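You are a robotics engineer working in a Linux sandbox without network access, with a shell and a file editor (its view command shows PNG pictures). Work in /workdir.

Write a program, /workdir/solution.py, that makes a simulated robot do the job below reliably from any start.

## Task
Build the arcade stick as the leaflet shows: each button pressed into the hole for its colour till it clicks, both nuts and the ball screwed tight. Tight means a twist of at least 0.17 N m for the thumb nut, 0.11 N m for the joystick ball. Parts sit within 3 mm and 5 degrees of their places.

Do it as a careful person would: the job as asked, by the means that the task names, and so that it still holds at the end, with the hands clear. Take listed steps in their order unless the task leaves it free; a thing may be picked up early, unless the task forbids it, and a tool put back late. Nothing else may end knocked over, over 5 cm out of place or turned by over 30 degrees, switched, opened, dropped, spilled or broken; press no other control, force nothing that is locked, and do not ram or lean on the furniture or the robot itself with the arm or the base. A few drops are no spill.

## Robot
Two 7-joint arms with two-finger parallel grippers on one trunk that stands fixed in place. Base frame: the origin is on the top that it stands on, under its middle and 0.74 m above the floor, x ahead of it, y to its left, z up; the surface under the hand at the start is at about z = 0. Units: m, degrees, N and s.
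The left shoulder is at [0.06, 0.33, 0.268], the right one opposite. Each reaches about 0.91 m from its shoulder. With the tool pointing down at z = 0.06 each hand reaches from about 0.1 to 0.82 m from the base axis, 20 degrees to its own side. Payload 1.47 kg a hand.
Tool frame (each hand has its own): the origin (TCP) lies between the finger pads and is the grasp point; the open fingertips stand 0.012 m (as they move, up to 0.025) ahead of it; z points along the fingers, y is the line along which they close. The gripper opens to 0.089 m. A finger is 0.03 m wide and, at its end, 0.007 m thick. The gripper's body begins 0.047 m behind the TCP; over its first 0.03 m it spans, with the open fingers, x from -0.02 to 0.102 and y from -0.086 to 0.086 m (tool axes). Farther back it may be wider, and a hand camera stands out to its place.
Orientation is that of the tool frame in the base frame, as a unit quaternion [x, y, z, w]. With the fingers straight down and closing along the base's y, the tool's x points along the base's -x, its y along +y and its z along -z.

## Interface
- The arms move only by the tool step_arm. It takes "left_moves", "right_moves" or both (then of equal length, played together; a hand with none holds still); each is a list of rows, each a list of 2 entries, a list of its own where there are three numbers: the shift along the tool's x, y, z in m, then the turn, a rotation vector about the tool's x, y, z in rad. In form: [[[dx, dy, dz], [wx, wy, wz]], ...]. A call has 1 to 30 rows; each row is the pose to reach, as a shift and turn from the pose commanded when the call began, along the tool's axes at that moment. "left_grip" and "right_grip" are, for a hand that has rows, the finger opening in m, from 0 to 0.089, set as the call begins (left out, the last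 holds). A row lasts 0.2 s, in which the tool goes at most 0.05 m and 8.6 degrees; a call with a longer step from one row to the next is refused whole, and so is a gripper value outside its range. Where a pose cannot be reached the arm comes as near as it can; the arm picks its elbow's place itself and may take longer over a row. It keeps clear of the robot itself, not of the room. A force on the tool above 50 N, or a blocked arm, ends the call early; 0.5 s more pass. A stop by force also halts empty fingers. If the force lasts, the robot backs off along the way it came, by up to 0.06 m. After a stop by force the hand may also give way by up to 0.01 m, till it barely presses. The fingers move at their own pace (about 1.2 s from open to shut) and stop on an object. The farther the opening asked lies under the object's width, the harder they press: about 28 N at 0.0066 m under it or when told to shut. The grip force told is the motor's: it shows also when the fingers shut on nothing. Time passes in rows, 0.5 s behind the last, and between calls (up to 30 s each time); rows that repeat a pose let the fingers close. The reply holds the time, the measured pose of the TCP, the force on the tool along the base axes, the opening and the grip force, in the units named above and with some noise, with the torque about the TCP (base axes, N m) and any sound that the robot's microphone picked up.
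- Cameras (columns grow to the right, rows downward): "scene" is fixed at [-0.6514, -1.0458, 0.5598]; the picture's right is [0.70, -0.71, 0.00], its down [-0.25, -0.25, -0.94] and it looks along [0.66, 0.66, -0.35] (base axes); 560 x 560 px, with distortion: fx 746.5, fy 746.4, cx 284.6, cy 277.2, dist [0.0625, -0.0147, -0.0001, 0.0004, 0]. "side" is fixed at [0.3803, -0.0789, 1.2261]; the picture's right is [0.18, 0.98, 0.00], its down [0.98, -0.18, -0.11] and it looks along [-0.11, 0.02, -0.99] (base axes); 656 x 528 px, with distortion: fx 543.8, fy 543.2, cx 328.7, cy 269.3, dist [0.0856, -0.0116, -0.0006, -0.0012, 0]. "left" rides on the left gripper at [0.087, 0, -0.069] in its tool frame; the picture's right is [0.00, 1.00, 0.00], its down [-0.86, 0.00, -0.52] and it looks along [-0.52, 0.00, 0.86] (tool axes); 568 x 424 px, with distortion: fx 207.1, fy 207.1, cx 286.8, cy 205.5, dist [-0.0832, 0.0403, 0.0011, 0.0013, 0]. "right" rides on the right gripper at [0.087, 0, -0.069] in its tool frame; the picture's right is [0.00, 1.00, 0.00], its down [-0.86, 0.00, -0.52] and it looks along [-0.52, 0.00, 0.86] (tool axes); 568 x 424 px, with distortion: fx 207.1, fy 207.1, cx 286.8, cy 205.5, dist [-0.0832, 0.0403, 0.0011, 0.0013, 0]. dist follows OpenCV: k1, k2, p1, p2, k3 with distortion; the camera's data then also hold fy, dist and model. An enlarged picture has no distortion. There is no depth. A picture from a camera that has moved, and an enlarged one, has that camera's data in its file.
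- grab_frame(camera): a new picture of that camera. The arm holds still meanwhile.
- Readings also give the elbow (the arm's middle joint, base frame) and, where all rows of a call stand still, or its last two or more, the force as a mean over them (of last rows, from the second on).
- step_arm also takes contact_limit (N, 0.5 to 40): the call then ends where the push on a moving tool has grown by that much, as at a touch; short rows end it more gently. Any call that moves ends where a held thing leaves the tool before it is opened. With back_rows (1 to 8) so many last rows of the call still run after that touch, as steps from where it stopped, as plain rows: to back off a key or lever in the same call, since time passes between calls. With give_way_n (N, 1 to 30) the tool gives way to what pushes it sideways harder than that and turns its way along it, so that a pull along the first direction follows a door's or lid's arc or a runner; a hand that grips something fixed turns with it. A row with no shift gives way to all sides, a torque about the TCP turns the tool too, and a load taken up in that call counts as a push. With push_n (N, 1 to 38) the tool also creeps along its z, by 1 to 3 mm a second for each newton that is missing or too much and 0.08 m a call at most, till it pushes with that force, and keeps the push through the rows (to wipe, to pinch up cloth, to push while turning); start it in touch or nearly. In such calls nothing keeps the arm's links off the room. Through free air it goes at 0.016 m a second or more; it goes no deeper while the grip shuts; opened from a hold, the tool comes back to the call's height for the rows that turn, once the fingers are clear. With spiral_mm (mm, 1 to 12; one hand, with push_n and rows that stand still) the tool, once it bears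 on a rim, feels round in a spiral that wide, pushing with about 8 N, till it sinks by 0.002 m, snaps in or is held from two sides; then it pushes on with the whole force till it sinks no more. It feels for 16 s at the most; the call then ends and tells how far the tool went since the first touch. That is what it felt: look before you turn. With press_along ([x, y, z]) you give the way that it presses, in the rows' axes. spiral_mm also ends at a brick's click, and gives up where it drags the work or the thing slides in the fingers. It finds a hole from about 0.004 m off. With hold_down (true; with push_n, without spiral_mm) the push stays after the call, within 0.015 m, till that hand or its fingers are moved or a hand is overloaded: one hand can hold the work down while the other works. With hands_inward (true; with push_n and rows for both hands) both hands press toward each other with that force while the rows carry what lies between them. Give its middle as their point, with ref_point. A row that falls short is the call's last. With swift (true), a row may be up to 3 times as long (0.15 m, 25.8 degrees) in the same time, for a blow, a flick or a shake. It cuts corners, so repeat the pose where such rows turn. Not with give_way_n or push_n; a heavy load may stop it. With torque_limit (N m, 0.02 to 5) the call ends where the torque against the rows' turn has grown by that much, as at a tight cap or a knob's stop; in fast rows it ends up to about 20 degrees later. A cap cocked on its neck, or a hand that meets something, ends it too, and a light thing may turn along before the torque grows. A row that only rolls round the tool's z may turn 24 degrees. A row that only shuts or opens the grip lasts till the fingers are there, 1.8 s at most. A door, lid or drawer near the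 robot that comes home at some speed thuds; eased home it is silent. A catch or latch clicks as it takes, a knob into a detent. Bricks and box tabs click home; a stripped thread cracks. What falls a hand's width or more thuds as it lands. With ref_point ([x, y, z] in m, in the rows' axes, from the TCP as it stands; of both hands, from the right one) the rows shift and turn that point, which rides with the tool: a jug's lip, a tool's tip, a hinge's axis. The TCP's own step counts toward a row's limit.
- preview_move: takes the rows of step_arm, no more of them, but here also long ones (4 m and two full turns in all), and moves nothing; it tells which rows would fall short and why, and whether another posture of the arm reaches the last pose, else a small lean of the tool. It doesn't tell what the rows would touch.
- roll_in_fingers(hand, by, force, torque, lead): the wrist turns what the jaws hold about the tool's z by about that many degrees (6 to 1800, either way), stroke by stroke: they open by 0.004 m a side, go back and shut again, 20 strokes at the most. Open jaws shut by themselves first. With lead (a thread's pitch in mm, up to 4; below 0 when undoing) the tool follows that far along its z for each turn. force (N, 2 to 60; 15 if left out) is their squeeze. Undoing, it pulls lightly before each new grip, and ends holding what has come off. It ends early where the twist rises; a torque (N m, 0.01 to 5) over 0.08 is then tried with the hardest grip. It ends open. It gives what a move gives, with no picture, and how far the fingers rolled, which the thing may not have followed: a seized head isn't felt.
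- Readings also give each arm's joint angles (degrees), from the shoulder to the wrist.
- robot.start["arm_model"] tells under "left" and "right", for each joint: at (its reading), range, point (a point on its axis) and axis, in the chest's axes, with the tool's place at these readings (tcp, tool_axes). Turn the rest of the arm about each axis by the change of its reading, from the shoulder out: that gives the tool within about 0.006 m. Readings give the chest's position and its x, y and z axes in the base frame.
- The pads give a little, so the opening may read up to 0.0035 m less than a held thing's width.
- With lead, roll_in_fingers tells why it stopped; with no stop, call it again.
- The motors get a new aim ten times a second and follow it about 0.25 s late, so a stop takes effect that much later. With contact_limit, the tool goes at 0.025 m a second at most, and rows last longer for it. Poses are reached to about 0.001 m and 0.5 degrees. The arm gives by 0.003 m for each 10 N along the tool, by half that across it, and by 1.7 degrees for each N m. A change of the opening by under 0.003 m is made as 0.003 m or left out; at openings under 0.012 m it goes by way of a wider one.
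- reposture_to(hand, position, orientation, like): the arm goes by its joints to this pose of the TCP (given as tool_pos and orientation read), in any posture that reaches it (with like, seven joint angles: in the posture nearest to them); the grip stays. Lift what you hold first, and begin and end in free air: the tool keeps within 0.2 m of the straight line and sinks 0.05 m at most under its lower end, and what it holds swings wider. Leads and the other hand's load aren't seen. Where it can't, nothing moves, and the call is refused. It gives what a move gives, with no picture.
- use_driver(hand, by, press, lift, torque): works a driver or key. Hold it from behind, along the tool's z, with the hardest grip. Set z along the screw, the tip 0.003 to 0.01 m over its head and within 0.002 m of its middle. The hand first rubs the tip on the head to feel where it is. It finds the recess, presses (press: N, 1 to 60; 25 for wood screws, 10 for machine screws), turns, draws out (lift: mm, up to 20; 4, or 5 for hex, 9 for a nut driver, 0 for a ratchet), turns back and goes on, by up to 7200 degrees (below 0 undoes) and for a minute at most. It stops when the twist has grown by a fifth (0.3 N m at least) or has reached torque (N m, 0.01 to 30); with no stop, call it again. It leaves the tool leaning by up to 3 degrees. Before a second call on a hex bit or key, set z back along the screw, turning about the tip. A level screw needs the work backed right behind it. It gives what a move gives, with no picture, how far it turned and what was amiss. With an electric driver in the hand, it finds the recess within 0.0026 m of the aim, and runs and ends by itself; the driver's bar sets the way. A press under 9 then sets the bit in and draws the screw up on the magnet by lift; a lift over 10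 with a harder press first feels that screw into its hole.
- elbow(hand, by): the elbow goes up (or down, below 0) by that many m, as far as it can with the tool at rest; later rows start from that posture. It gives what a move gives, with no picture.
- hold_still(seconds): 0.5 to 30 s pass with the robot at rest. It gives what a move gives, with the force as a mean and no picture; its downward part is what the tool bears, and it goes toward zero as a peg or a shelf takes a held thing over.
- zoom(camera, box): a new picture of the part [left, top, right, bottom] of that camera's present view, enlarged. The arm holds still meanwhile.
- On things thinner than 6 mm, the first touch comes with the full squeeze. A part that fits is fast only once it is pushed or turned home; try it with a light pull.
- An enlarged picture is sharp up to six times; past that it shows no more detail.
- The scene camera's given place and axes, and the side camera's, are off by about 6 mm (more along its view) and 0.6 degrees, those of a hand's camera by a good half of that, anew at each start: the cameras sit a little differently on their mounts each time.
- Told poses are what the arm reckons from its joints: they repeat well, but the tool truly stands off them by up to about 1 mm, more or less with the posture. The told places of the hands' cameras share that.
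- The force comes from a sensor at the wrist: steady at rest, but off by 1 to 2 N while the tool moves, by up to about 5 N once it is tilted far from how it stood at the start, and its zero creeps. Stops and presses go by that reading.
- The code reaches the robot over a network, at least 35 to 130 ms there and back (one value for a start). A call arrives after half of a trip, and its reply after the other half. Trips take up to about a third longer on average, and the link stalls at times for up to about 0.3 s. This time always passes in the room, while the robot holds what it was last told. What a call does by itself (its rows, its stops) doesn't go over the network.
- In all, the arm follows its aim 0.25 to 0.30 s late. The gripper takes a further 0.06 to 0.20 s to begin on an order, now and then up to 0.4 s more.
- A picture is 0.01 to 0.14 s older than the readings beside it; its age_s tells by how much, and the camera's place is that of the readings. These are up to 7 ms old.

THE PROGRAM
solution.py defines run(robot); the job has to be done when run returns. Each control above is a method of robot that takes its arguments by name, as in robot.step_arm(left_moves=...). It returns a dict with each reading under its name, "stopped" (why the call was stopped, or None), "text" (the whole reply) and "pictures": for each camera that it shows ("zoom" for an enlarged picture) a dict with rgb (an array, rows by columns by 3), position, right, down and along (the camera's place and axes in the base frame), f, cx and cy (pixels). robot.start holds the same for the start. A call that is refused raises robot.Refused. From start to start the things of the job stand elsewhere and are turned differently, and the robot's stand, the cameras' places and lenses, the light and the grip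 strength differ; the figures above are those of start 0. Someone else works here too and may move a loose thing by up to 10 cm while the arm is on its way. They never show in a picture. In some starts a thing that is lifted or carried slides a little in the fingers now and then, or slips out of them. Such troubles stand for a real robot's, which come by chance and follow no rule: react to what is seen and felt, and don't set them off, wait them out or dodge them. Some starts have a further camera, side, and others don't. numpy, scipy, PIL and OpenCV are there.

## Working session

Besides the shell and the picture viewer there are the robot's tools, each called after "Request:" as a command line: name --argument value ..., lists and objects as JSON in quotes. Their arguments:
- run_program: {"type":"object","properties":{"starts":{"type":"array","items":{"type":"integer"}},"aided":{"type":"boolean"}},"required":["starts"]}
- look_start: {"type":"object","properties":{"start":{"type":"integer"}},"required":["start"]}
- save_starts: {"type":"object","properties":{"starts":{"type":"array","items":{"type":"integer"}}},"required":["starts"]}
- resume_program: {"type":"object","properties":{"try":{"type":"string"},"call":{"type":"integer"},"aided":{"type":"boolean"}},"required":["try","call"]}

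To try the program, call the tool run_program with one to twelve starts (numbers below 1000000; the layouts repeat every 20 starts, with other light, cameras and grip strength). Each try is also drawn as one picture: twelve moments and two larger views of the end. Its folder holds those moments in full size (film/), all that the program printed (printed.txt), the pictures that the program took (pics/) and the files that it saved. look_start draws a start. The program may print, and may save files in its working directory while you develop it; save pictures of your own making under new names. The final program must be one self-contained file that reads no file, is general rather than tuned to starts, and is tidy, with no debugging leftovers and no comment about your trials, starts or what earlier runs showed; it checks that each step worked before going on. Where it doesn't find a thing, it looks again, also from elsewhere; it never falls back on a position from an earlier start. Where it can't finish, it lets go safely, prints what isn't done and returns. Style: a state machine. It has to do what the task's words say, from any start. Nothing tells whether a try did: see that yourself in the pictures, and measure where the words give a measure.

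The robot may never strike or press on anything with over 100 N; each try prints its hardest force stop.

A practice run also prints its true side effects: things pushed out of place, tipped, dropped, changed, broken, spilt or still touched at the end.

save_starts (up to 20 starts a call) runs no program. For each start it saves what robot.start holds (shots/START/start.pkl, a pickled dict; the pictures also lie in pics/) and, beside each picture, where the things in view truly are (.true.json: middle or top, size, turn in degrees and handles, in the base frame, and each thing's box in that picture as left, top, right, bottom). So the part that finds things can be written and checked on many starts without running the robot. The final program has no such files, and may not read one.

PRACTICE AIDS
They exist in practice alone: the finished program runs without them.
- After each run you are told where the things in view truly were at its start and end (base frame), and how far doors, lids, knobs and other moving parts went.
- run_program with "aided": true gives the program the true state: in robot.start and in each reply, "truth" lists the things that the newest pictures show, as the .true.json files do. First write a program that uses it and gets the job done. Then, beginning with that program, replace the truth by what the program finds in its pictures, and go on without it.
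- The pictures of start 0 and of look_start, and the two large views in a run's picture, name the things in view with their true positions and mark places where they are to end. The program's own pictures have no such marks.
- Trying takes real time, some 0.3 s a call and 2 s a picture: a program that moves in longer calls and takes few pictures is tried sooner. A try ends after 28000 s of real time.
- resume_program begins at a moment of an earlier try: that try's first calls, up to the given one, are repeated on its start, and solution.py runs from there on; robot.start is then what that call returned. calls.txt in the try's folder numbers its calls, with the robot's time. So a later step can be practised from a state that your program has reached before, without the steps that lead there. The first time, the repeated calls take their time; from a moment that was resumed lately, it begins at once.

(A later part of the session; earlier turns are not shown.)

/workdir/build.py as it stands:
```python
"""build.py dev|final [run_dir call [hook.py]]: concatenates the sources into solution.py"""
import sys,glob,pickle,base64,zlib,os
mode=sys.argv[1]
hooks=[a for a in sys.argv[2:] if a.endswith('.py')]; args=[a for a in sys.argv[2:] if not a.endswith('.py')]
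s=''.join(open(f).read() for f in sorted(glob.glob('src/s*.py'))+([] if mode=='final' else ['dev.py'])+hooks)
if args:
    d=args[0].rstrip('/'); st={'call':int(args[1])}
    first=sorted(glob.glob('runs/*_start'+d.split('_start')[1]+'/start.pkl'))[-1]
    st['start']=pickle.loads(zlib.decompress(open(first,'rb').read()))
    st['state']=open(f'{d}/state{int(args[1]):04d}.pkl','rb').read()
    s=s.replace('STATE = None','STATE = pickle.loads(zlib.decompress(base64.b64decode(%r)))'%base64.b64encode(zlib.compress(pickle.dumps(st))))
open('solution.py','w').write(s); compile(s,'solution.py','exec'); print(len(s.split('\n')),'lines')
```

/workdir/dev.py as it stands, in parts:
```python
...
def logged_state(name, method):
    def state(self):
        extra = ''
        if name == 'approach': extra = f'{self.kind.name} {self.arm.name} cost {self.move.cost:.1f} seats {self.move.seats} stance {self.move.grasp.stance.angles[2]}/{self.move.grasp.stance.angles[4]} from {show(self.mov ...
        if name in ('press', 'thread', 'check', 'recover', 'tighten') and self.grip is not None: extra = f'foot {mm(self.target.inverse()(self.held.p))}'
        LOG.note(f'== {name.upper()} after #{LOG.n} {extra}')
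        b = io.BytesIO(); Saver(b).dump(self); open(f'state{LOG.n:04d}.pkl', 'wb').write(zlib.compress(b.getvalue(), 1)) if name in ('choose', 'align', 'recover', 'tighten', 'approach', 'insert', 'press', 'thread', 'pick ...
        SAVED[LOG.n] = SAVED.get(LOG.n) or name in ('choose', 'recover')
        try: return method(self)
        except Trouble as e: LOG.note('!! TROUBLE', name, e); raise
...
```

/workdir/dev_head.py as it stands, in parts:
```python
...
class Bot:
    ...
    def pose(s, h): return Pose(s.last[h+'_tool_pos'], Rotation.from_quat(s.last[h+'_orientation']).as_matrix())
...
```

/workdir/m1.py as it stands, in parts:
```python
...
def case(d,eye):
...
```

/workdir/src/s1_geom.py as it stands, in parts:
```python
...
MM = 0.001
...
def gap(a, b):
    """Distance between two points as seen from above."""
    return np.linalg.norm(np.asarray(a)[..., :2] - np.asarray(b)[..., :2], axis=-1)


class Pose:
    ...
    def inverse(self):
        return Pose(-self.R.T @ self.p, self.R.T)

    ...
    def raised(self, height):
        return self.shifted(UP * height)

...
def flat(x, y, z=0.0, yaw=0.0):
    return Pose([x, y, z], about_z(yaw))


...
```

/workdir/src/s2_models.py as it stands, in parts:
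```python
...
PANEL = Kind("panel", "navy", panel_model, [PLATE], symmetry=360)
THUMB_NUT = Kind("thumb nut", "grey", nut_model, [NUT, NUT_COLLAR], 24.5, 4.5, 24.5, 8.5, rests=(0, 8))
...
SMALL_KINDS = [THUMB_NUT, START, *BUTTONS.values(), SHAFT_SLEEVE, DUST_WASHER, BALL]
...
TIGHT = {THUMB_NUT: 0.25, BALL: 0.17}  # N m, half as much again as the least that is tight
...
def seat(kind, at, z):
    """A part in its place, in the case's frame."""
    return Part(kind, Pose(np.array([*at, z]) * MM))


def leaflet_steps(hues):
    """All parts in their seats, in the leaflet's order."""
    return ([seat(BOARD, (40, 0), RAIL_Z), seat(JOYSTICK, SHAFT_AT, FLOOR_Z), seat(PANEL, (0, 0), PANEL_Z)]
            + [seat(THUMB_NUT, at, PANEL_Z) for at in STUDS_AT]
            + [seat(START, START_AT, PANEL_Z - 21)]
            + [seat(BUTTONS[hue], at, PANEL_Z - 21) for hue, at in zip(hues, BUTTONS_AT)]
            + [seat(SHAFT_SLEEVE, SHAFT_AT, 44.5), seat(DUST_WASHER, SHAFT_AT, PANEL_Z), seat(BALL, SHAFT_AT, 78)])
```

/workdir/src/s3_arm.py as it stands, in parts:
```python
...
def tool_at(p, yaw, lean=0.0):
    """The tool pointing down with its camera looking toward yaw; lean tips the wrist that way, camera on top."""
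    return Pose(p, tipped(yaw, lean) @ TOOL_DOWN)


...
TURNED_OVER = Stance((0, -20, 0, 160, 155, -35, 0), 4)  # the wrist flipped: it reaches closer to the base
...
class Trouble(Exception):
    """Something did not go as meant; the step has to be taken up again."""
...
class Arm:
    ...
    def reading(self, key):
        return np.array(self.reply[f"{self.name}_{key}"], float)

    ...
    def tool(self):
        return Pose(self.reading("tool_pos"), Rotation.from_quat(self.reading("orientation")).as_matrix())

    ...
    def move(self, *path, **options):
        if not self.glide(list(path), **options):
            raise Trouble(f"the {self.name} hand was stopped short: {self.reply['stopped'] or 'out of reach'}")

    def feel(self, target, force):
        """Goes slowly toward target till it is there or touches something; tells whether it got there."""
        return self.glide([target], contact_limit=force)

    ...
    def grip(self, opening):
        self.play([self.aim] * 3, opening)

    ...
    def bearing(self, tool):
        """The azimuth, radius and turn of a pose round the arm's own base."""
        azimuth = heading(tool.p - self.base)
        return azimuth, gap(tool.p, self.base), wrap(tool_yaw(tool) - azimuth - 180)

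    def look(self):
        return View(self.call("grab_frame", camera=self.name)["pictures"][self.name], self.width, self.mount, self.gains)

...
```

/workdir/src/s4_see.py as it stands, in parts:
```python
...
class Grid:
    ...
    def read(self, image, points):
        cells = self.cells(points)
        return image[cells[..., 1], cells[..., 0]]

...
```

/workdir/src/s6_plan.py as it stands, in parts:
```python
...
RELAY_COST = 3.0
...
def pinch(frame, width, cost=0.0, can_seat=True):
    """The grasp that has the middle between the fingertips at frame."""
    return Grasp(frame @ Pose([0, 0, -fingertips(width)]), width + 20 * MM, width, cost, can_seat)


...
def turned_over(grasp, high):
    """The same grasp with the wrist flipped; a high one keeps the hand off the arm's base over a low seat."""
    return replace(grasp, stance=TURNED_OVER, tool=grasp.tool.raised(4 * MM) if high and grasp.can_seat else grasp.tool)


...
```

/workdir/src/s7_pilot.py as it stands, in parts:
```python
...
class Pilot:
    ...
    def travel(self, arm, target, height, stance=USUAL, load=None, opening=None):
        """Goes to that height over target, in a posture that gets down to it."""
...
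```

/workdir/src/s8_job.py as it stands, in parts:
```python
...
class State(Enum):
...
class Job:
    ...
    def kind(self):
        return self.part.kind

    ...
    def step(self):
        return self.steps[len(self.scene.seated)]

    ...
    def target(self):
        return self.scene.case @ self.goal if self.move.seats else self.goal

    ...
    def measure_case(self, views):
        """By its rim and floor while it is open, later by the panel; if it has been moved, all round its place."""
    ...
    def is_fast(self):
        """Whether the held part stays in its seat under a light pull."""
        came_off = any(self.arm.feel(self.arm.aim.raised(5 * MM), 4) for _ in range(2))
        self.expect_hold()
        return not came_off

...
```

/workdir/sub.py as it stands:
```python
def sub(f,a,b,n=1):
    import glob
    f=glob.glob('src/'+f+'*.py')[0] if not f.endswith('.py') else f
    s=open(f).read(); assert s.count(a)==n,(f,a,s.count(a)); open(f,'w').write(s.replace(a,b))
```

View /workdir/my/a.png

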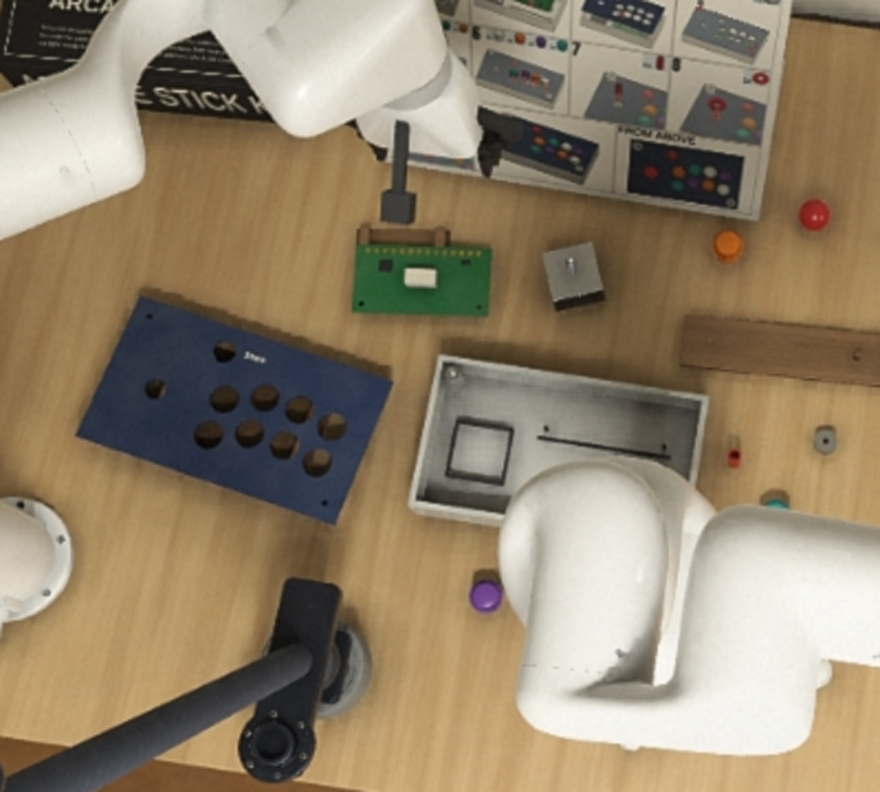

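```bash
cd /workdir && python3 - <<'E'
from sub import sub
sub('s6','''            choices += [turned_over(grasp, kind is THUMB_NUT and gap(goals[0].p, arm.base) < 0.15) for grasp in choices]
''','''            choices += [replace(grasp, stance=TURNED_OVER) for grasp in choices]
''')
sub('s6','''def turned_over(grasp, high):
    """The same grasp with the wrist flipped; a high one keeps the hand off the arm's base over a low seat."""
    return replace(grasp, stance=TURNED_OVER, tool=grasp.tool.raised(4 * MM) if high and grasp.can_seat else grasp.tool)


''','')
sub('s6','''def ramp(value''','''def on_thread(part, seat):
    return part.kind in TIGHT and gap(part.pose.p, seat.p) < 5 * MM and part.pose.tilt < 10


def ramp(value''')
sub('s6','''        if part.kind is not PANEL and min((move.cost for move in options), default=np.inf) > RELAY_COST:
''','''        awkward = min((move.cost for move in options), default=np.inf) > RELAY_COST
        if awkward and part.kind is not PANEL and not on_thread(part, goal):
''')
sub('s8','''        came_up = arm.feel(arm.aim.raised((7 if self.kind in SMALL_KINDS else 12) * MM), 12)
        on_thread = self.kind in TIGHT and self.move.seats and gap(self.part.pose.p, self.target.p) < 5 * MM
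        if not came_up and not on_thread:
            raise Trouble(f"the {self.kind.name} does not come up")
        self.grip, self.tries, self.detours, grasp.width = grasp.tool, 0, 0, arm.width
        if not came_up:
            return State.TIGHTEN
''','''        self.tries, self.detours, grasp.width = 0, 0, arm.width
        if on_thread(self.part, self.target) and self.is_fast():
            self.grip = grasp.tool
            return State.TIGHTEN
        load = arm.reading("ft_force")[2]
        if not arm.feel(arm.aim.raised((7 if self.kind in SMALL_KINDS else 12) * MM), 12) or arm.reading("ft_force")[2] < load - 7:
            raise Trouble(f"the {self.kind.name} does not come up freely")
        self.grip = grasp.tool
''')
sub('s8','''    SURVEY = auto()
''','''    SURVEY = auto()
    MAKE_ROOM = auto()
''')
sub('s8','''        self.steps = leaflet_steps(self.scout.hues)
        return State.CHOOSE
''','''        self.steps = leaflet_steps(self.scout.hues)
        return State.MAKE_ROOM

    def make_room(self):
        """Slides the case out by its far wall if a stud stands too near an arm's base for the hand to turn there."""
        scene = self.scene
        studs = [scene.case @ step.pose for step in self.steps if step.kind is THUMB_NUT]
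        radius, arm = min(((gap(stud.p, arm.base), arm) for stud in studs for arm in self.arms), key=lambda entry: entry[0])
        if radius > STUD_BERTH - 8 * MM:
            return State.CHOOSE
        wall = min((pinch(tool_at([0, 77 * MM, 32 * MM], yaw), 6 * MM) for yaw in (0, 180)),
                   key=lambda grasp: abs(arm.bearing(scene.case @ grasp.tool)[2]))
        self.pilot.travel(arm, scene.case @ wall.tool, 90 * MM, opening=wall.opening)
        self.measure_case([arm.look()])
        arm.move((scene.case @ wall.tool).raised(30 * MM))
        if arm.feel(scene.case @ wall.tool, 6):
            arm.grip(0)
            arm.feel(scene.case @ flat(0, min(STUD_BERTH - radius, 30 * MM), 0) @ wall.tool, 12)
            scene.case = flat(*(arm.tool @ wall.tool.inverse()).p[:2], scene.case.p[2], scene.case.yaw)
            arm.grip(wall.opening)
        arm.move(arm.aim.raised(90 * MM), speed=0.1)
        self.measure_case([arm.look()])
        return State.CHOOSE
''')
sub('s8','PATIENCE = 14\n','STUD_BERTH = 0.152  # from an arm\'s base; nearer to it the hand has little room to turn\nPATIENCE = 14\n')
sub('s8','(State.CHOOSE, State.SEARCH, State.FIND_BORE)','(State.MAKE_ROOM, State.CHOOSE, State.SEARCH, State.FIND_BORE)')
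sub('s3','''        self.aim, self.aim_is_exact = self.tool, False
        return "twist" in reply["text"]''','''        self.aim, self.aim_is_exact = self.tool, False
        if "no room to roll" in reply["text"]:
            raise Trouble(f"the {self.name} wrist has no room to roll")
        return "twist" in reply["text"]''')
E
grep -n "def flat" -A4 src/s1_geom.py; grep -n "== CHOOSE" runs/039_start91/log.txt | head -2; python3 build.py dev
```

```text
88:def flat(x, y, z=0.0, yaw=0.0):
89-    return Pose([x, y, z], about_z(yaw))
90-
91-
92-# ---------------------------------------------------------------- solids and their outlines
110:== CHOOSE after #84 
155:== CHOOSE after #114 
2530 lines
```

Request:
run_program --starts '[111]'

```text
start 111: the program ran to its end; ended at 966 s after 631 calls; force stops 0; side effects: none; picture: runs/044_start111/film.png
truly, at the start (base frame, m): circuit board middle [0.416, -0.02, 0.019], turned 97.0 degrees; joystick unit middle [0.443, -0.178, 0.039], turned -157.0 degrees; button panel middle [0.244, 0.136, 0.026], turned -100.0 degrees; shaft sleeve middle [0.275, -0.375, 0.015], turned 135.0 degrees; dust washer middle [0.408, -0.541, 0.019], turned -87.0 degrees; thumb nut middle [0.154, -0.449, 0.007], turned 43.0 degrees; thumb nut middle [0.309, -0.466, 0.007], turned -104.0 degrees; orange arcade button middle [0.503, -0.334, 0.015], turned 92.0 degrees; teal arcade button middle [0.221, -0.426, 0.015], turned -52.0 degrees; white arcade button middle [0.426, -0.71, 0.015], turned -38.0 degrees; purple arcade button middle [0.292, -0.677, 0.015], turned 111.0 degrees; teal arcade button middle [0.024, -0.625, 0.015], turned -64.0 degrees; purple arcade button middle [0.094, -0.151,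 0.015], turned 65.0 degrees; orange arcade button middle [0.191, -0.693, 0.015], turned -34.0 degrees; white arcade button middle [0.072, -0.487, 0.015], turned -54.0 degrees; start button middle [0.524, -0.537, 0.015], turned 21.0 degrees
truly, at the end (base frame, m): circuit board middle [0.249, -0.24, 0.018], turned -90.0 degrees; joystick unit middle [0.24, -0.115, 0.047], turned -180.0 degrees; button panel middle [0.249, -0.201, 0.048], turned -90.0 degrees; shaft sleeve middle [0.275, -0.375, 0.015], turned 135.0 degrees; dust washer middle [0.408, -0.541, 0.019], turned -87.0 degrees; thumb nut middle [0.188, -0.322, 0.06], turned 59.0 degrees; thumb nut middle [0.31, -0.078, 0.057], turned 32.0 degrees; orange arcade button middle [0.503, -0.334, 0.015], turned 92.0 degrees; teal arcade button middle [0.221, -0.426, 0.015], turned -52.0 degrees; white arcade button middle [0.426, -0.71, 0.015], turned -38.0 degrees; purple arcade button middle [0.292, -0.677, 0.015], turned 111.0 degrees; teal arcade button middle [0.024, -0.625, 0.015], turned -64.0 degrees; purple arcade button middle [0.094, -0.151, 0.015], turned 65.0 degrees; orange arcade button middle [0.191, -0.693, 0.015], turned -34.0 degrees; white arcade button middle [0.072, -0.487, 0.015], turned -54.0 degrees; start button middle [0.524, -0.537, 0.015], turned 21.0 degrees
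TIGHTEN: the hand has no room to turn the thumb nut
TIGHTEN: the hand has no room to turn the thumb nut
TIGHTEN: the hand has no room to turn the thumb nut
TIGHTEN: the hand has no room to turn the thumb nut
TIGHTEN: the hand has no room to turn the thumb nut
TIGHTEN: the hand has no room to turn the thumb nut
TIGHTEN: the hand has no room to turn the thumb nut
TIGHTEN: the right wrist has no room to roll
TIGHTEN: the hand has no room to turn the thumb nut
TIGHTEN: the hand has no room to turn the thumb nut
TIGHTEN: the hand has no room to turn the thumb nut
TIGHTEN: the hand has no room to turn the thumb nut
TIGHTEN: the hand has no room to turn the thumb nut
TIGHTEN: the hand has no room to turn the thumb nut
TIGHTEN: the hand has no room to turn the thumb nut
Not done: thumb nut, start button, orange button, teal button, white button, purple button, teal button, purple button, orange button, white button, sleeve, washer, ball
calls 631 time 966s cpu 54s hues ['orange', 'teal', 'grey', 'purple', 'teal', 'purple', 'orange', 'grey']
```

```bash
cd /workdir && grep -n -A22 "== MAKE_ROOM" runs/044_start111/log.txt | grep -v -E "(grab|zoom|prev) [lr]$" | cut -c1-220; grep -n "== APPROACH" runs/044_start111/log.txt | cut -c1-200
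```

```text
116:== MAKE_ROOM after #89 
117-#90 87s repo l  p 438.4,292.1,330.0 q 5,-19,0,119,0,80,-0 F 0,0,0 w 88.8/0 
118-#91 90s step r grip=0.026 p 221.3,-674.5,329.8 q -66,-19,1,120,0,80,-0 F 0,-0,-0 w 25.6/0 
119-#92 92s repo r  p 325.6,-198.7,200.1 q 26,-34,-0,152,-0,62,-64 F 0,0,-0 w 25.6/0 
121-#94 94s step r  p 325.7,-199.4,146.6 q 26,-29,-0,158,0,51,-64 F 0,-0,-0 w 25.6/0 
123->>  fit measure_case case [ 248.7 -199.8   -0.1] yaw -89.8 tilt 0.0 moved [ 0.2  0.1 -0.1] sup 0.88 n 254
124-#96 95s step r  p 325.5,-199.9,86.6 q 26,-19,-0,162,0,37,-64 F 0,-0,-0 w 25.6/0 
125-#97 97s step r lim=6 p 325.7,-199.6,56.6 q 26,-13,-0,164,0,29,-64 F -0,0,0 w 25.6/0 
126-#98 100s step r grip=0.0 p 326.1,-199.5,56.7 q 26,-13,-0,164,0,29,-64 F 2,0,-0 w 6.0/27 
127-#99 101s step r lim=12 p 327.4,-199.8,56.6 q 26,-12,-1,163,0,29,-65 F 4,-1,-0 w 6.0/28 stopped in row 1 (right hand): TOUCH
128-#100 102s step r grip=0.026 p 326.1,-200.0,56.7 q 26,-13,-0,164,0,29,-64 F 0,-0,-0 w 26.0/0 
129-#101 104s step r  p 325.8,-199.5,146.6 q 26,-28,-0,158,0,51,-64 F 0,-0,-0 w 26.0/0 
131->>  fit measure_case case [ 249.7 -199.9   -0.2] yaw -89.7 tilt 0.0 moved [ 0.1 -0.4 -0.2] sup 0.88 n 254
132-== CHOOSE after #102 
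133-== APPROACH after #102 board right cost 0.8 seats True stance 0/0 from [417.1 -19.2  12.6] yaw 97.7 tilt 0.5 to [ 249.9 -239.9   10.8] yaw -89.7 tilt 0.0
135-#104 106s step r  p 326.1,-198.9,200.4 q 26,-33,-0,152,0,62,-64 F 0,-0,-0 w 26.0/0 
136-#105 108s step r grip=0.036 p 325.3,-199.4,200.4 q 26,-34,-0,152,-0,62,-64 F 0,-0,-0 w 36.0/0 
137-#106 109s repo r  p 374.8,-54.7,199.7 q 39,-7,2,130,0,59,-57 F 0,-0,-0 w 36.0/0 
133:== APPROACH after #102 board right cost 0.8 seats True stance 0/0 from [417.1 -19.2  12.6] yaw 97.7 tilt 0.5 to [ 249.9 -239.9   10.8] yaw -89.7 tilt 0.0
179:== APPROACH after #133 joystick right cost 0.8 seats True stance 0/0 from [ 445.8 -178.1    0.7] yaw -67.1 tilt 0.0 to [ 241.  -115.2    8.2] yaw -89.6 tilt 0.0
217:== APPROACH after #157 panel right cost 2.9 seats True stance 0/0 from [244.6 136.3  28. ] yaw -99.9 tilt 0.0 to [ 250.7 -199.5   50.2] yaw -89.5 tilt 0.0
282:== APPROACH after #205 thumb nut right cost 0.9 seats True stance 0/0 from [ 307.6 -468.5    0.4] yaw 150.0 tilt 0.0 to [311.4 -76.5  50.1] yaw -59.6 tilt 0.0
398:== APPROACH after #298 thumb nut right cost 12.8 seats False stance 0/0 from [ 149.8 -449.5    0. ] yaw -165.0 tilt 0.0 to [ 190. -520.    0.] yaw 150.4 tilt 0.0
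439:== APPROACH after #326 thumb nut right cost 8.2 seats True stance 0/155 from [ 191.1 -520.8   -0.4] yaw -45.0 tilt 0.0 to [ 189.7 -322.7   50.2] yaw -164.6 tilt 0.0
```

```bash
cd /workdir && python3 - <<'E'
from sub import sub
sub('s8','30 * MM), 0) @ wall.tool, 12)','30 * MM), 0) @ wall.tool, 30)')
sub('dev.py',"'search', 'carry')","'search', 'carry', 'make_room')")
E
cat > h1.py <<'E'

def HOOK(job):
    job.state = job.make_room()
E
python3 build.py dev runs/044_start111 102 h1.py
```

```text
2533 lines
```

Request:
resume_program --try "runs/044_start111" --call 102

```text
start 111: the program ran to its end; ended at 2140 s after 1212 calls; force stops 0; side effects: none; picture: runs/045_start111/film.png
truly, at the start (base frame, m): circuit board middle [0.416, -0.02, 0.019], turned 97.0 degrees; joystick unit middle [0.443, -0.178, 0.039], turned -157.0 degrees; button panel middle [0.244, 0.136, 0.026], turned -100.0 degrees; shaft sleeve middle [0.275, -0.375, 0.015], turned 135.0 degrees; dust washer middle [0.408, -0.541, 0.019], turned -87.0 degrees; thumb nut middle [0.154, -0.449, 0.007], turned 43.0 degrees; thumb nut middle [0.309, -0.466, 0.007], turned -104.0 degrees; orange arcade button middle [0.503, -0.334, 0.015], turned 92.0 degrees; teal arcade button middle [0.221, -0.426, 0.015], turned -52.0 degrees; white arcade button middle [0.426, -0.71, 0.015], turned -38.0 degrees; purple arcade button middle [0.292, -0.677, 0.015], turned 111.0 degrees; teal arcade button middle [0.024, -0.625, 0.015], turned -64.0 degrees; purple arcade button middle [0.094, -0.151, 0.015], turned 65.0 degrees; orange arcade button middle [0.191, -0.693, 0.015], turned -34.0 degrees; white arcade button middle [0.072, -0.487, 0.015], turned -54.0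 degrees; start button middle [0.524, -0.537, 0.015], turned 21.0 degrees
truly, at the end (base frame, m): circuit board middle [0.252, -0.248, 0.018], turned -90.0 degrees; joystick unit middle [0.243, -0.123, 0.047], turned -179.0 degrees; button panel middle [0.251, -0.208, 0.048], turned -90.0 degrees; shaft sleeve middle [0.244, -0.123, 0.06], turned -129.0 degrees; dust washer middle [0.244, -0.123, 0.051], turned -18.0 degrees; thumb nut middle [0.189, -0.33, 0.057], turned 134.0 degrees; thumb nut middle [0.313, -0.086, 0.057], turned 30.0 degrees; orange arcade button middle [0.256, -0.193, 0.046], turned -72.0 degrees; teal arcade button middle [0.216, -0.193, 0.046], turned 79.0 degrees; white arcade button middle [0.271, -0.269, 0.046], turned 106.0 degrees; purple arcade button middle [0.265, -0.307, 0.046], turned -87.0 degrees; teal arcade button middle [0.271, -0.231, 0.046], turned 161.0 degrees; purple arcade button middle [0.231, -0.231, 0.046], turned -24.0 degrees; orange arcade button middle [0.231, -0.269, 0.046], turned 174.0 degrees; white arcade button middle [0.225, -0.307, 0.046], turned 65.0 degrees; start button middle [0.303, -0.173, 0.046], turned 81.0 degrees
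CARRY: the right arm finds no way to its place
CARRY: the right hand was stopped short: stopped in row 21 (right hand): the held thing left the tool; the commanded pose is now the measured one
CARRY: the right hand was stopped short: stopped in row 18 (right hand): the held thing left the tool; the commanded pose is now the measured one
LOCATE: the purple button is not where it was
CARRY: the right hand was stopped short: stopped in row 13 (right hand): the held thing left the tool; the commanded pose is now the measured one
PICK: the teal button does not come up freely
CARRY: the right arm did not get to its place: stopped (right hand): the held thing left the tool; the commanded pose is now the measured one
PICK: the fingers met something on their way to the teal button
CARRY: the right hand was stopped short: stopped in row 21 (right hand): the held thing left the tool; the commanded pose is now the measured one
LOCATE: the sleeve is not where it was
The arcade stick is built.
calls 1314 time 2140s cpu 252s hues ['orange', 'teal', 'grey', 'purple', 'teal', 'purple', 'orange', 'grey']
```

```bash
cd /workdir && head -22 runs/045_start111/log.txt | grep -v -E "(grab|zoom|prev) [lr]$" | cut -c1-220; grep -n "== APPROACH\|TROUBLE\|measure_case" runs/045_start111/log.txt | cut -c1-180
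```

```text
== MAKE_ROOM after #102 
#104 106s step r  p 325.8,-199.3,200.6 q 26,-34,-0,152,0,62,-64 F 0,-0,-0 w 26.0/0 
#105 107s repo r  p 326.5,-200.1,200.4 q 26,-33,-0,152,0,62,-64 F 0,-0,-0 w 26.0/0 
#107 108s step r  p 326.6,-199.6,146.0 q 26,-28,-0,158,-0,50,-64 F 0,0,-0 w 26.0/0 
>>  fit measure_case case [ 249.7 -200.3   -0. ] yaw -89.7 tilt 0.0 moved [ 0.5  0.  -0. ] sup 0.90 n 258
#109 110s step r  p 326.5,-200.2,87.2 q 26,-19,-0,162,-0,37,-64 F 0,-0,-0 w 26.0/0 
#110 112s step r lim=6 p 326.4,-200.3,56.3 q 26,-13,-0,164,-0,29,-64 F 0,-0,0 w 26.0/0 
#111 114s step r grip=0.0 p 327.0,-200.0,56.5 q 26,-13,-0,164,-0,29,-64 F 3,0,0 w 6.0/28 
#112 115s step r lim=30 p 338.9,-200.9,55.7 q 26,-10,-1,161,-1,30,-65 F 5,0,-0 w 6.0/28 stopped in row 2 (right hand): TOUCH
#113 118s step r grip=0.026 p 338.9,-200.9,55.7 q 26,-10,-1,161,-1,29,-65 F 0,0,-0 w 26.0/0 
#114 120s step r  p 337.4,-201.0,145.5 q 26,-26,-1,156,-1,50,-65 F 0,-0,-0 w 26.0/0 
>>  fit measure_case case [ 260.9 -201.    -0.1] yaw -89.5 tilt 0.0 moved [-0.4 -0.5 -0.1] sup 0.90 n 252
== CHOOSE after #115 
== APPROACH after #115 board right cost 0.8 seats True stance 0/0 from [417.1 -19.2  12.6] yaw 97.7 tilt 0.5 to [ 261.3 -241.    10.9] yaw -89.5 tilt 0.0
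#117 121s step r  p 337.8,-200.6,200.7 q 26,-30,-1,150,-1,62,-65 F 0,0,-0 w 26.0/0 
#118 123s step r grip=0.036 p 337.9,-200.5,199.5 q 26,-30,-1,150,-1,61,-65 F -0,-0,-0 w 36.0/0 
#119 125s repo r  p 375.3,-56.1,199.8 q 39,-8,2,130,0,58,-57 F 0,0,-0 w 36.0/0 
8:>>  fit measure_case case [ 249.7 -200.3   -0. ] yaw -89.7 tilt 0.0 moved [ 0.5  0.  -0. ] sup 0.90 n 258
16:>>  fit measure_case case [ 260.9 -201.    -0.1] yaw -89.5 tilt 0.0 moved [-0.4 -0.5 -0.1] sup 0.90 n 252
18:== APPROACH after #115 board right cost 0.8 seats True stance 0/0 from [417.1 -19.2  12.6] yaw 97.7 tilt 0.5 to [ 261.3 -241.    10.9] yaw -89.5 tilt 0.0
54:>>  fit measure_case case [ 260.5 -201.     0.3] yaw -89.4 tilt 0.0 moved [-0.  -0.5  0.3] sup 0.92 n 110
64:== APPROACH after #146 joystick right cost 0.8 seats True stance 0/0 from [ 445.8 -178.1    0.7] yaw -67.1 tilt 0.0 to [ 251.6 -116.1    8.3] yaw -89.4 tilt 0.0
92:>>  fit measure_case case [ 261.7 -200.3    0.2] yaw -89.4 tilt 0.0 moved [-0.7  1.3  0.2] sup 0.85 n 103
102:== APPROACH after #170 panel right cost 2.5 seats True stance 0/0 from [244.6 136.3  28. ] yaw -99.9 tilt 0.0 to [ 261.7 -200.3   50.2] yaw -89.4 tilt 0.0
110:>>  fit measure_case case [ 261.6 -202.    -0.4] yaw -89.5 tilt 0.0 moved [ 1.7 -0.2 -0.4] sup 0.86 n 101
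143:!! TROUBLE carry the right arm finds no way to its place
166:== APPROACH after #215 panel right cost 2.9 seats True stance 0/0 from [243.4 136.4  29.8] yaw -99.7 tilt 0.0 to [ 261.6 -202.    49.6] yaw -89.5 tilt 0.0
173:>>  fit measure_case case [ 261.5 -199.9    0.2] yaw -89.4 tilt 0.0 moved [-2.2 -0.   0.2] sup 0.97 n 113
230:== APPROACH after #262 thumb nut right cost 0.9 seats True stance 0/0 from [ 307.6 -468.5    0.4] yaw 150.0 tilt 0.0 to [322.3 -77.3  50.2] yaw -59.4 tilt 0.0
261:>>  fit measure_case panel [ 262.3 -201.5   50.2] yaw -89.4 tilt 0.0 moved [1.6 0.7 0.2] sup 0.74 n 90
346:== APPROACH after #355 thumb nut right cost 12.0 seats False stance 0/0 from [ 149.8 -449.5    0. ] yaw -165.0 tilt 0.0 to [ 190. -520.    0.] yaw 150.6 tilt 0.0
387:== APPROACH after #384 thumb nut right cost 7.7 seats True stance 0/155 from [ 192.  -520.6   -0.5] yaw 45.0 tilt 0.0 to [ 201.6 -324.1   50.2] yaw -164.4 tilt 0.0
419:>>  fit measure_case panel [ 260.5 -200.5   50. ] yaw -89.4 tilt 0.0 moved [-0.9 -1.8 -0. ] sup 0.90 n 246
584:== APPROACH after #552 start button right cost 1.0 seats True stance 0/0 from [ 525.9 -540.5   -2.2] yaw 150.0 tilt 0.0 to [ 312.1 -165.    29. ] yaw -149.4 tilt 0.0
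614:>>  fit measure_case panel [ 260.3 -202.6   50.6] yaw -89.3 tilt 0.0 moved [ 2.  -0.2  0.6] sup 0.76 n 135
629:== APPROACH after #580 orange button right cost 1.0 seats True stance 0/0 from [ 188.8 -695.8   -1.3] yaw 90.0 tilt 0.0 to [ 265.1 -187.5   29.6] yaw -149.3 tilt 0.0
655:!! TROUBLE carry the right hand was stopped short: stopped in row 21 (right hand): the held thing left the tool; the commanded pose is now the measured one
671:== APPROACH after #608 orange button right cost 3.7 seats True stance 0/0 from [ 505.7 -335.8   -1.9] yaw 15.0 tilt 0.0 to [ 265.1 -187.5   29.6] yaw -149.3 tilt 0.0
705:>>  fit measure_case panel [ 260.2 -202.8   50.5] yaw -89.3 tilt 0.0 moved [ 0.2 -0.1  0.5] sup 0.86 n 227
722:== APPROACH after #642 teal button right cost 1.0 seats True stance 0/0 from [  20.3 -624.4   -0.1] yaw 45.0 tilt 0.0 to [ 280.4 -225.6   29.5] yaw -89.3 tilt 0.0
758:>>  fit measure_case panel [ 257.8 -204.4   50.7] yaw -89.2 tilt 0.0 moved [ 1.5 -2.4  0.7] sup 0.85 n 213
775:== APPROACH after #678 white button right cost 1.0 seats True stance 0/0 from [ 426.1 -712.     0.1] yaw 150.0 tilt 0.0 to [ 278.6 -265.1   29.7] yaw -104.2 tilt 0.0
801:!! TROUBLE carry the right hand was stopped short: stopped in row 18 (right hand): the held thing left the tool; the commanded pose is now the measured one
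813:== APPROACH after #703 white button right cost 1.0 seats True stance 0/0 from [ 329.5 -480.6   -0.4] yaw 150.0 tilt 0.0 to [ 278.6 -265.1   29.7] yaw -104.2 tilt 0.0
841:>>  fit measure_case panel [ 254.6 -205.2   50.5] yaw -89.9 tilt 0.0 moved [ 0.7 -3.2  0.5] sup 0.79 n 181
858:== APPROACH after #731 purple button right cost 1.0 seats True stance 0/0 from [ 290.1 -682.1   -2.6] yaw 135.0 tilt 0.0 to [ 268.7 -304.1   29.5] yaw -104.9 tilt 0.0
869:!! TROUBLE locate the purple button is not where it was
880:== APPROACH after #745 purple button right cost 1.0 seats True stance 0/0 from [ 290.4 -676.5   -0.2] yaw 105.0 tilt 0.0 to [ 268.7 -304.1   29.5] yaw -104.9 tilt 0.0
902:!! TROUBLE carry the right hand was stopped short: stopped in row 13 (right hand): the held thing left the tool; the commanded pose is now the measured one
916:== APPROACH after #768 purple button right cost 1.0 seats True stance 0/0 from [ 325.9 -520.2   -0.1] yaw 150.0 tilt 0.0 to [ 268.7 -304.1   29.5] yaw -104.9 tilt 0.0
946:>>  fit measure_case panel [ 253.8 -205.4   50.3] yaw -90.1 tilt 0.0 moved [ 0.2 -0.8  0.3] sup 0.85 n 180
959:== APPROACH after #794 teal button right cost 4.7 seats True stance 0/155 from [ 216.6 -425.2   -1.9] yaw 45.0 tilt 0.0 to [ 218.8 -190.3   29.3] yaw 164.9 tilt 0.0
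977:!! TROUBLE pick the teal button does not come up freely
990:== APPROACH after #815 teal button right cost 4.6 seats True stance 0/155 from [ 219.4 -424.7   -0.9] yaw -30.0 tilt 0.0 to [ 218.8 -190.3   29.3] yaw 164.9 tilt 0.0
1016:!! TROUBLE carry the right arm did not get to its place: stopped (right hand): the held thing left the tool; the commanded pose is now the measured one
1030:== APPROACH after #842 teal button right cost 25.5 seats False stance 0/0 from [ 296.2 -380.9   10.1] yaw -112.1 tilt 82.8 to [ 270. -620.    0.] yaw -120.1 tilt 0.0
1045:!! TROUBLE pick the fingers met something on their way to the teal button
1058:== APPROACH after #860 teal button right cost 27.9 seats False stance 0/0 from [ 296.  -380.7   10. ] yaw 2.9 tilt 82.9 to [ 259.8 -627.4   16.4] yaw 35.9 tilt 90.0
1094:== APPROACH after #884 teal button right cost 6.4 seats False stance 0/0 from [ 257.8 -628.4   12.4] yaw -142.3 tilt 84.8 to [ 270. -620.    0.] yaw -120.1 tilt 0.0
1130:== APPROACH after #908 teal button right cost 1.0 seats True stance 0/0 from [ 269.  -619.4   -0.4] yaw 120.0 tilt 0.0 to [ 218.8 -190.3   29.3] yaw -165.1 tilt 0.0
1159:>>  fit measure_case panel [ 254.7 -204.8   50.6] yaw -90.1 tilt 0.0 moved [-0.6  0.9  0.6] sup 0.91 n 206
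1176:== APPROACH after #937 purple button right cost 6.5 seats True stance 0/155 from [  95.1 -152.8   -1.7] yaw 180.0 tilt 0.0 to [ 234.6 -227.7   29.6] yaw 89.9 tilt 0.0
1209:>>  fit measure_case panel [ 253.4 -205.8   50.1] yaw -90.0 tilt 0.0 moved [ 1.  -1.3  0.1] sup 0.79 n 165
1224:== APPROACH after #968 orange button right cost 11.4 seats False stance 0/0 from [ 435.1 -298.7   12.3] yaw -90.4 tilt 83.8 to [ 270. -620.    0.] yaw 30.0 tilt 0.0
1268:== APPROACH after #1000 orange button right cost 6.2 seats True stance 0/155 from [ 269.  -619.6   -0.2] yaw -30.0 tilt 0.0 to [ 233.4 -266.8   29.1] yaw 90.0 tilt 0.0
1290:!! TROUBLE carry the right hand was stopped short: stopped in row 21 (right hand): the held thing left the tool; the commanded pose is now the measured one
1304:== APPROACH after #1023 orange button right cost 10.4 seats False stance 0/0 from [ 320.3 -389.6   12.7] yaw 85.4 tilt 82.1 to [ 270. -620.    0.] yaw 135.0 tilt 0.0
1343:== APPROACH after #1050 orange button right cost 6.2 seats True stance 0/155 from [ 269.  -619.     0.2] yaw -30.0 tilt 0.0 to [ 233.4 -266.8   29.1] yaw 90.0 tilt 0.0
1372:>>  fit measure_case panel [ 252.4 -206.7   50. ] yaw -90.1 tilt 0.0 moved [ 0.9 -1.   0. ] sup 0.85 n 116
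1387:== APPROACH after #1077 white button right cost 8.3 seats True stance 0/155 from [  71.6 -487.6   -0.5] yaw -30.0 tilt 0.0 to [ 226.3 -305.7   29. ] yaw 89.9 tilt 0.0
1420:>>  fit measure_case panel [ 252.1 -206.8   50.4] yaw -90.1 tilt 0.0 moved [ 0.  -0.3  0.4] sup 0.94 n 75
1435:== APPROACH after #1108 sleeve right cost 0.6 seats True stance 0/0 from [ 273.5 -379.9   -2.9] yaw 90.0 tilt 0.0 to [ 244.3 -121.7   44.9] yaw -135.1 tilt 0.0
1447:!! TROUBLE locate the sleeve is not where it was
1460:== APPROACH after #1125 sleeve right cost 23.8 seats False stance 0/0 from [ 240.  -373.4    6.4] yaw 89.2 tilt 90.8 to [ 423.1 -126.7    6.9] yaw -62.8 tilt 90.0
1497:== APPROACH after #1150 sleeve left cost 8.2 seats False stance 0/0 from [ 434.4 -154.1    6.8] yaw -62.3 tilt 89.8 to [450. 180.   0.] yaw 89.9 tilt 0.0
1539:== APPROACH after #1180 sleeve left cost 0.6 seats True stance 0/0 from [448.5 179.   -1.6] yaw 105.0 tilt 0.0 to [ 244.3 -121.7   44.9] yaw 104.9 tilt 0.0
1568:>>  fit measure_case panel [ 253.1 -206.9   50.8] yaw -90.1 tilt 0.0 moved [0.1 1.  0.8] sup 0.86 n 81
1580:== APPROACH after #1205 washer right cost 4.3 seats True stance 0/0 from [ 409.  -543.8   18.9] yaw 150.0 tilt 0.0 to [ 245.2 -121.8   50.8] yaw -135.1 tilt 0.0
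1612:>>  fit measure_case panel [ 252.6 -206.7   50.4] yaw -90.0 tilt 0.0 moved [-0.1 -0.4  0.4] sup 0.73 n 76
1619:>>  fit measure_case panel [ 253.  -206.7   50.4] yaw -90.0 tilt 0.0 moved [0.  0.3 0.4] sup 0.78 n 69
1631:== APPROACH after #1237 ball right cost 1.0 seats True stance 0/0 from [ 552.2 -419.    -4.7] yaw 75.0 tilt 0.0 to [ 245.  -121.7   78.4] yaw -45.0 tilt 0.0
1665:>>  fit measure_case panel [ 253.  -206.9   50.4] yaw -90.1 tilt 0.0 moved [0.1 0.  0.4] sup 0.99 n 68
```

```bash
cd /workdir && f() { sed -n "$1" runs/045_start111/log.txt | grep -v -E "(grab|zoom) [lr]$" | cut -c1-${2:-230}; echo; }; f 124,143p; f 959,977p; f 1003,1016p; f 858,869p
```

```text
>>  fit locate panel [244.8 136.8  28.5] yaw -99.9 tilt 0.0 moved [-0.5  0.1  0.6] sup 0.95 n 139
>>  fit locate panel [244.7 137.   28.2] yaw 80.1 tilt 0.0 moved [ 0.7 -0.   0.2] sup 0.25 n 53
#189 216s step r lim=8 p 231.7,146.8,71.3 q 68,15,3,132,151,12,-158 F 0,0,-0 w 30.4/0 
>>  fit locate panel [244.8 136.8  28.6] yaw -99.9 tilt 0.0 moved [-0.   0.1  0. ] sup 0.92 n 254
== PICK after #190 
#191 218s step r lim=6 p 231.6,146.9,46.3 q 73,18,-2,132,153,16,-160 F 0,0,-0 w 30.4/0 
#192 220s step r grip=0.003 p 231.7,147.6,49.0 q 73,18,-2,132,153,16,-160 F -0,-1,5 w 10.4/20 
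#193 221s step r lim=12 p 231.5,147.1,58.3 q 72,17,-2,132,152,15,-159 F 0,-0,-2 w 9.6/18 
>>  fit measure_grip panel [244.4 136.3  37.4] yaw -99.6 tilt 0.2 moved [ 0.4 -0.4 -3.2] sup 0.93 n 109
== CARRY after #194 
#195 prev r right hand would fall short: row 17, 18, 19, 20, 21 (row 17: joint 2, 7 at its end (1 is at the shoulder); short by 0.005 m and 0.0 degrees; another posture of the arm reaches the last pose)
#196 prev r right hand would fall short: row 17, 18, 19, 20, 21, 22 (row 17: joint 2, 7 at its end (1 is at the shoulder); short by 0.008 m and 1.0 degrees; another posture of the arm reaches the last pose)
#197 prev r
#198 226s step r  p 201.4,65.2,200.5 q 113,-23,-30,150,109,-12,-114 F 0,0,-2 w 9.6/18 
#199 reposture_to right REFUSED it found no way there; nothing moved
#200 reposture_to right REFUSED it found no way there; nothing moved
#201 reposture_to right REFUSED it found no way there; nothing moved
!! TROUBLE carry the right arm finds no way to its place

== APPROACH after #794 teal button right cost 4.7 seats True stance 0/155 from [ 216.6 -425.2   -1.9] yaw 45.0 tilt 0.0 to [ 218.8 -190.3   29.3] yaw 164.9 tilt 0.0
#795 prev r
#796 1303s step r  p 318.1,-299.4,199.4 q 4,-42,2,157,2,65,-70 F 0,1,0 w 31.2/0 
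#797 1305s step r grip=0.044 p 318.0,-299.4,199.3 q 4,-42,2,157,2,65,-70 F 0,1,0 w 44.0/0 
#798 1309s repo r  p 282.1,-465.2,199.9 q 46,-25,-60,133,155,-62,-44 F 0,1,0 w 44.0/0 
#799 prev r
#800 1311s step r  p 216.7,-425.5,137.7 q 34,-33,-47,154,151,-54,-34 F 0,1,0 w 44.0/0 
== LOCATE after #800 
>>  fit locate teal button [ 221.1 -424.8   -0.6] yaw 45.0 tilt 0.0 moved [ 3.4 -2.9  1.4] sup 0.91 n 64
#803 1316s step r lim=8 p 220.7,-425.8,84.5 q 40,-23,-57,157,150,-40,-36 F 0,1,0 w 44.0/0 
>>  fit locate teal button [ 221.9 -424.5   -2.6] yaw 45.0 tilt 0.0 moved [ 0.9 -0.4 -2. ] sup 0.63 n 91
== PICK after #804 
#805 1319s step r lim=6 p 221.6,-424.2,47.8 q 51,-14,-70,158,152,-30,-39 F 0,1,0 w 44.0/0 
#806 1320s step r grip=0.0 p 222.8,-424.7,49.6 q 51,-15,-70,158,152,-31,-39 F -0,1,8 w 24.4/28 
#807 1322s step r lim=12 p 222.1,-424.5,54.3 q 48,-16,-67,158,152,-32,-38 F 0,1,0 w 24.4/28 
!! TROUBLE pick the teal button does not come up freely

#824 1353s step r lim=6 p 222.9,-424.3,49.3 q 54,-17,-72,158,149,-32,40 F 0,1,0 w 44.0/0 
#825 1354s step r grip=0.0 p 223.0,-424.5,49.6 q 53,-17,-71,158,149,-32,40 F 0,1,2 w 24.4/28 
#826 1356s step r lim=12 p 222.8,-424.7,56.0 q 50,-18,-68,158,148,-33,41 F 0,1,0 w 24.4/28 
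>>  fit measure_grip teal button [ 224.  -424.4    4.2] yaw -30.1 tilt 0.2 moved [ 1.   0.8 -1.8] sup 0.73 n 38
>>  fit measure_grip teal button [ 224.  -424.5    3.9] yaw -30.1 tilt 1.3 moved [ 1.1  0.7 -2.2] sup 0.75 n 39
== CARRY after #827 
#828 prev r right hand would fall short: row 27, 28, 29, 30 (row 27: joint 5, 7 at its end (1 is at the shoulder); short by 0.008 m and 70.0 degrees; another posture of the arm reaches the last pose)
#829 prev r right hand would fall short: row 25, 26, 27, 28 (row 25: joint 5, 7 at its end (1 is at the shoulder); short by 0.005 m and 71.0 degrees; another posture of the arm reaches the last pose)
#830 prev r right hand would fall short: row 26, 27, 28, 29, 30 (row 26: joint 5, 7 at its end (1 is at the shoulder); short by 0.007 m and 65.0 degrees; another posture of the arm reaches the last pose)
#831 prev r
#832 1360s step r  p 284.4,-460.8,200.2 q 48,-26,-60,134,154,-63,33 F 0,1,0 w 24.4/28 
#833 1362s repo r  p 314.8,-382.4,200.4 q 66,-26,-60,134,154,-63,2 F 1,4,0 w 0.0/23 heard: thud stopped (right hand): the held thing left the tool
!! TROUBLE carry the right arm did not get to its place: stopped (right hand): the held thing left the tool; the commanded pose is now the measured one

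== APPROACH after #731 purple button right cost 1.0 seats True stance 0/0 from [ 290.1 -682.1   -2.6] yaw 135.0 tilt 0.0 to [ 268.7 -304.1   29.5] yaw -104.9 tilt 0.0
#732 prev r
#733 1214s step r  p 310.4,-258.1,199.3 q 13,-42,3,157,2,65,-61 F 0,1,-0 w 31.2/0 
#734 1216s step r grip=0.044 p 310.3,-258.1,199.2 q 13,-42,3,157,2,65,-61 F 0,1,-0 w 44.0/0 
#735 1219s repo r  p 290.2,-680.6,200.3 q -54,-8,-3,130,-0,58,-11 F 0,1,0 w 44.0/0 
#736 prev r
#737 1221s step r  p 290.0,-682.6,137.2 q -54,-2,-3,135,-0,47,-12 F 0,1,0 w 44.0/0 
== LOCATE after #737 
>>  fit locate purple button [ 292.9 -681.8   -2.5] yaw 135.0 tilt 0.0 moved [-1.8 -2.2  0. ] sup 0.23 n 16
!! TROUBLE locate the purple button is not where it was
```

```bash
cd /workdir && python3 - <<'E'
import glob,re
for d in sorted(glob.glob('runs/039_*')+glob.glob('runs/045_*')):
    L=open(d+'/log.txt').read().split('\n'); n=0; out=[]; what=''
    for i,l in enumerate(L):
        if l.startswith('== APPROACH'): what=' '.join(l.split()[4:7])+(' relay' if 'seats False' in l else '')
        if l.startswith('== CARRY'):
            n+=1; j=i+1
            while not L[j].startswith('=='): j+=1
            if any(' repo' in x for x in L[i:j]): out.append(f"{l.split()[-1]} {what}"+('!' if any('TROUBLE' in x for x in L[i:j]) else ''))
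    print(d,n,out)
E
```

```text
runs/039_start103 25 ['#102 board left cost', '#132 joystick left cost', '#696 purple button right', '#730 orange button right', '#824 sleeve left cost', '#873 washer left cost', '#927 washer left cost']
runs/039_start105 21 ['#592 teal button right relay', '#789 sleeve right cost']
runs/039_start108 26 ['#152 panel left cost', '#563 teal button right!', '#629 purple button right!', '#693 orange button right!', '#699 orange button right!']
runs/039_start110 20 ['#119 joystick left cost', '#491 white button right', '#651 orange button right', '#742 sleeve left cost', '#772 washer left cost']
runs/039_start91 30 ['#98 board right cost', '#427 thumb nut right!', '#459 thumb nut right!', '#498 thumb nut right!', '#531 thumb nut right!', '#563 thumb nut right!', '#596 thumb nut right!', '#628 thumb nut right!', '#661 thumb nut right!', '#693 thumb nut right!', '#725 thumb nut right!', '#757 thumb nut right!', '#789 thumb nut right!', '#822 thumb nut right!']
runs/039_start97 20 ['#124 board left cost', '#373 thumb nut right!', '#750 white button right', '#848 ball right cost']
runs/045_start111 31 ['#130 board right cost', '#194 panel right cost!', '#620 orange button right', '#656 teal button right', '#827 teal button right!', '#984 orange button right relay', '#1251 ball right cost']
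```

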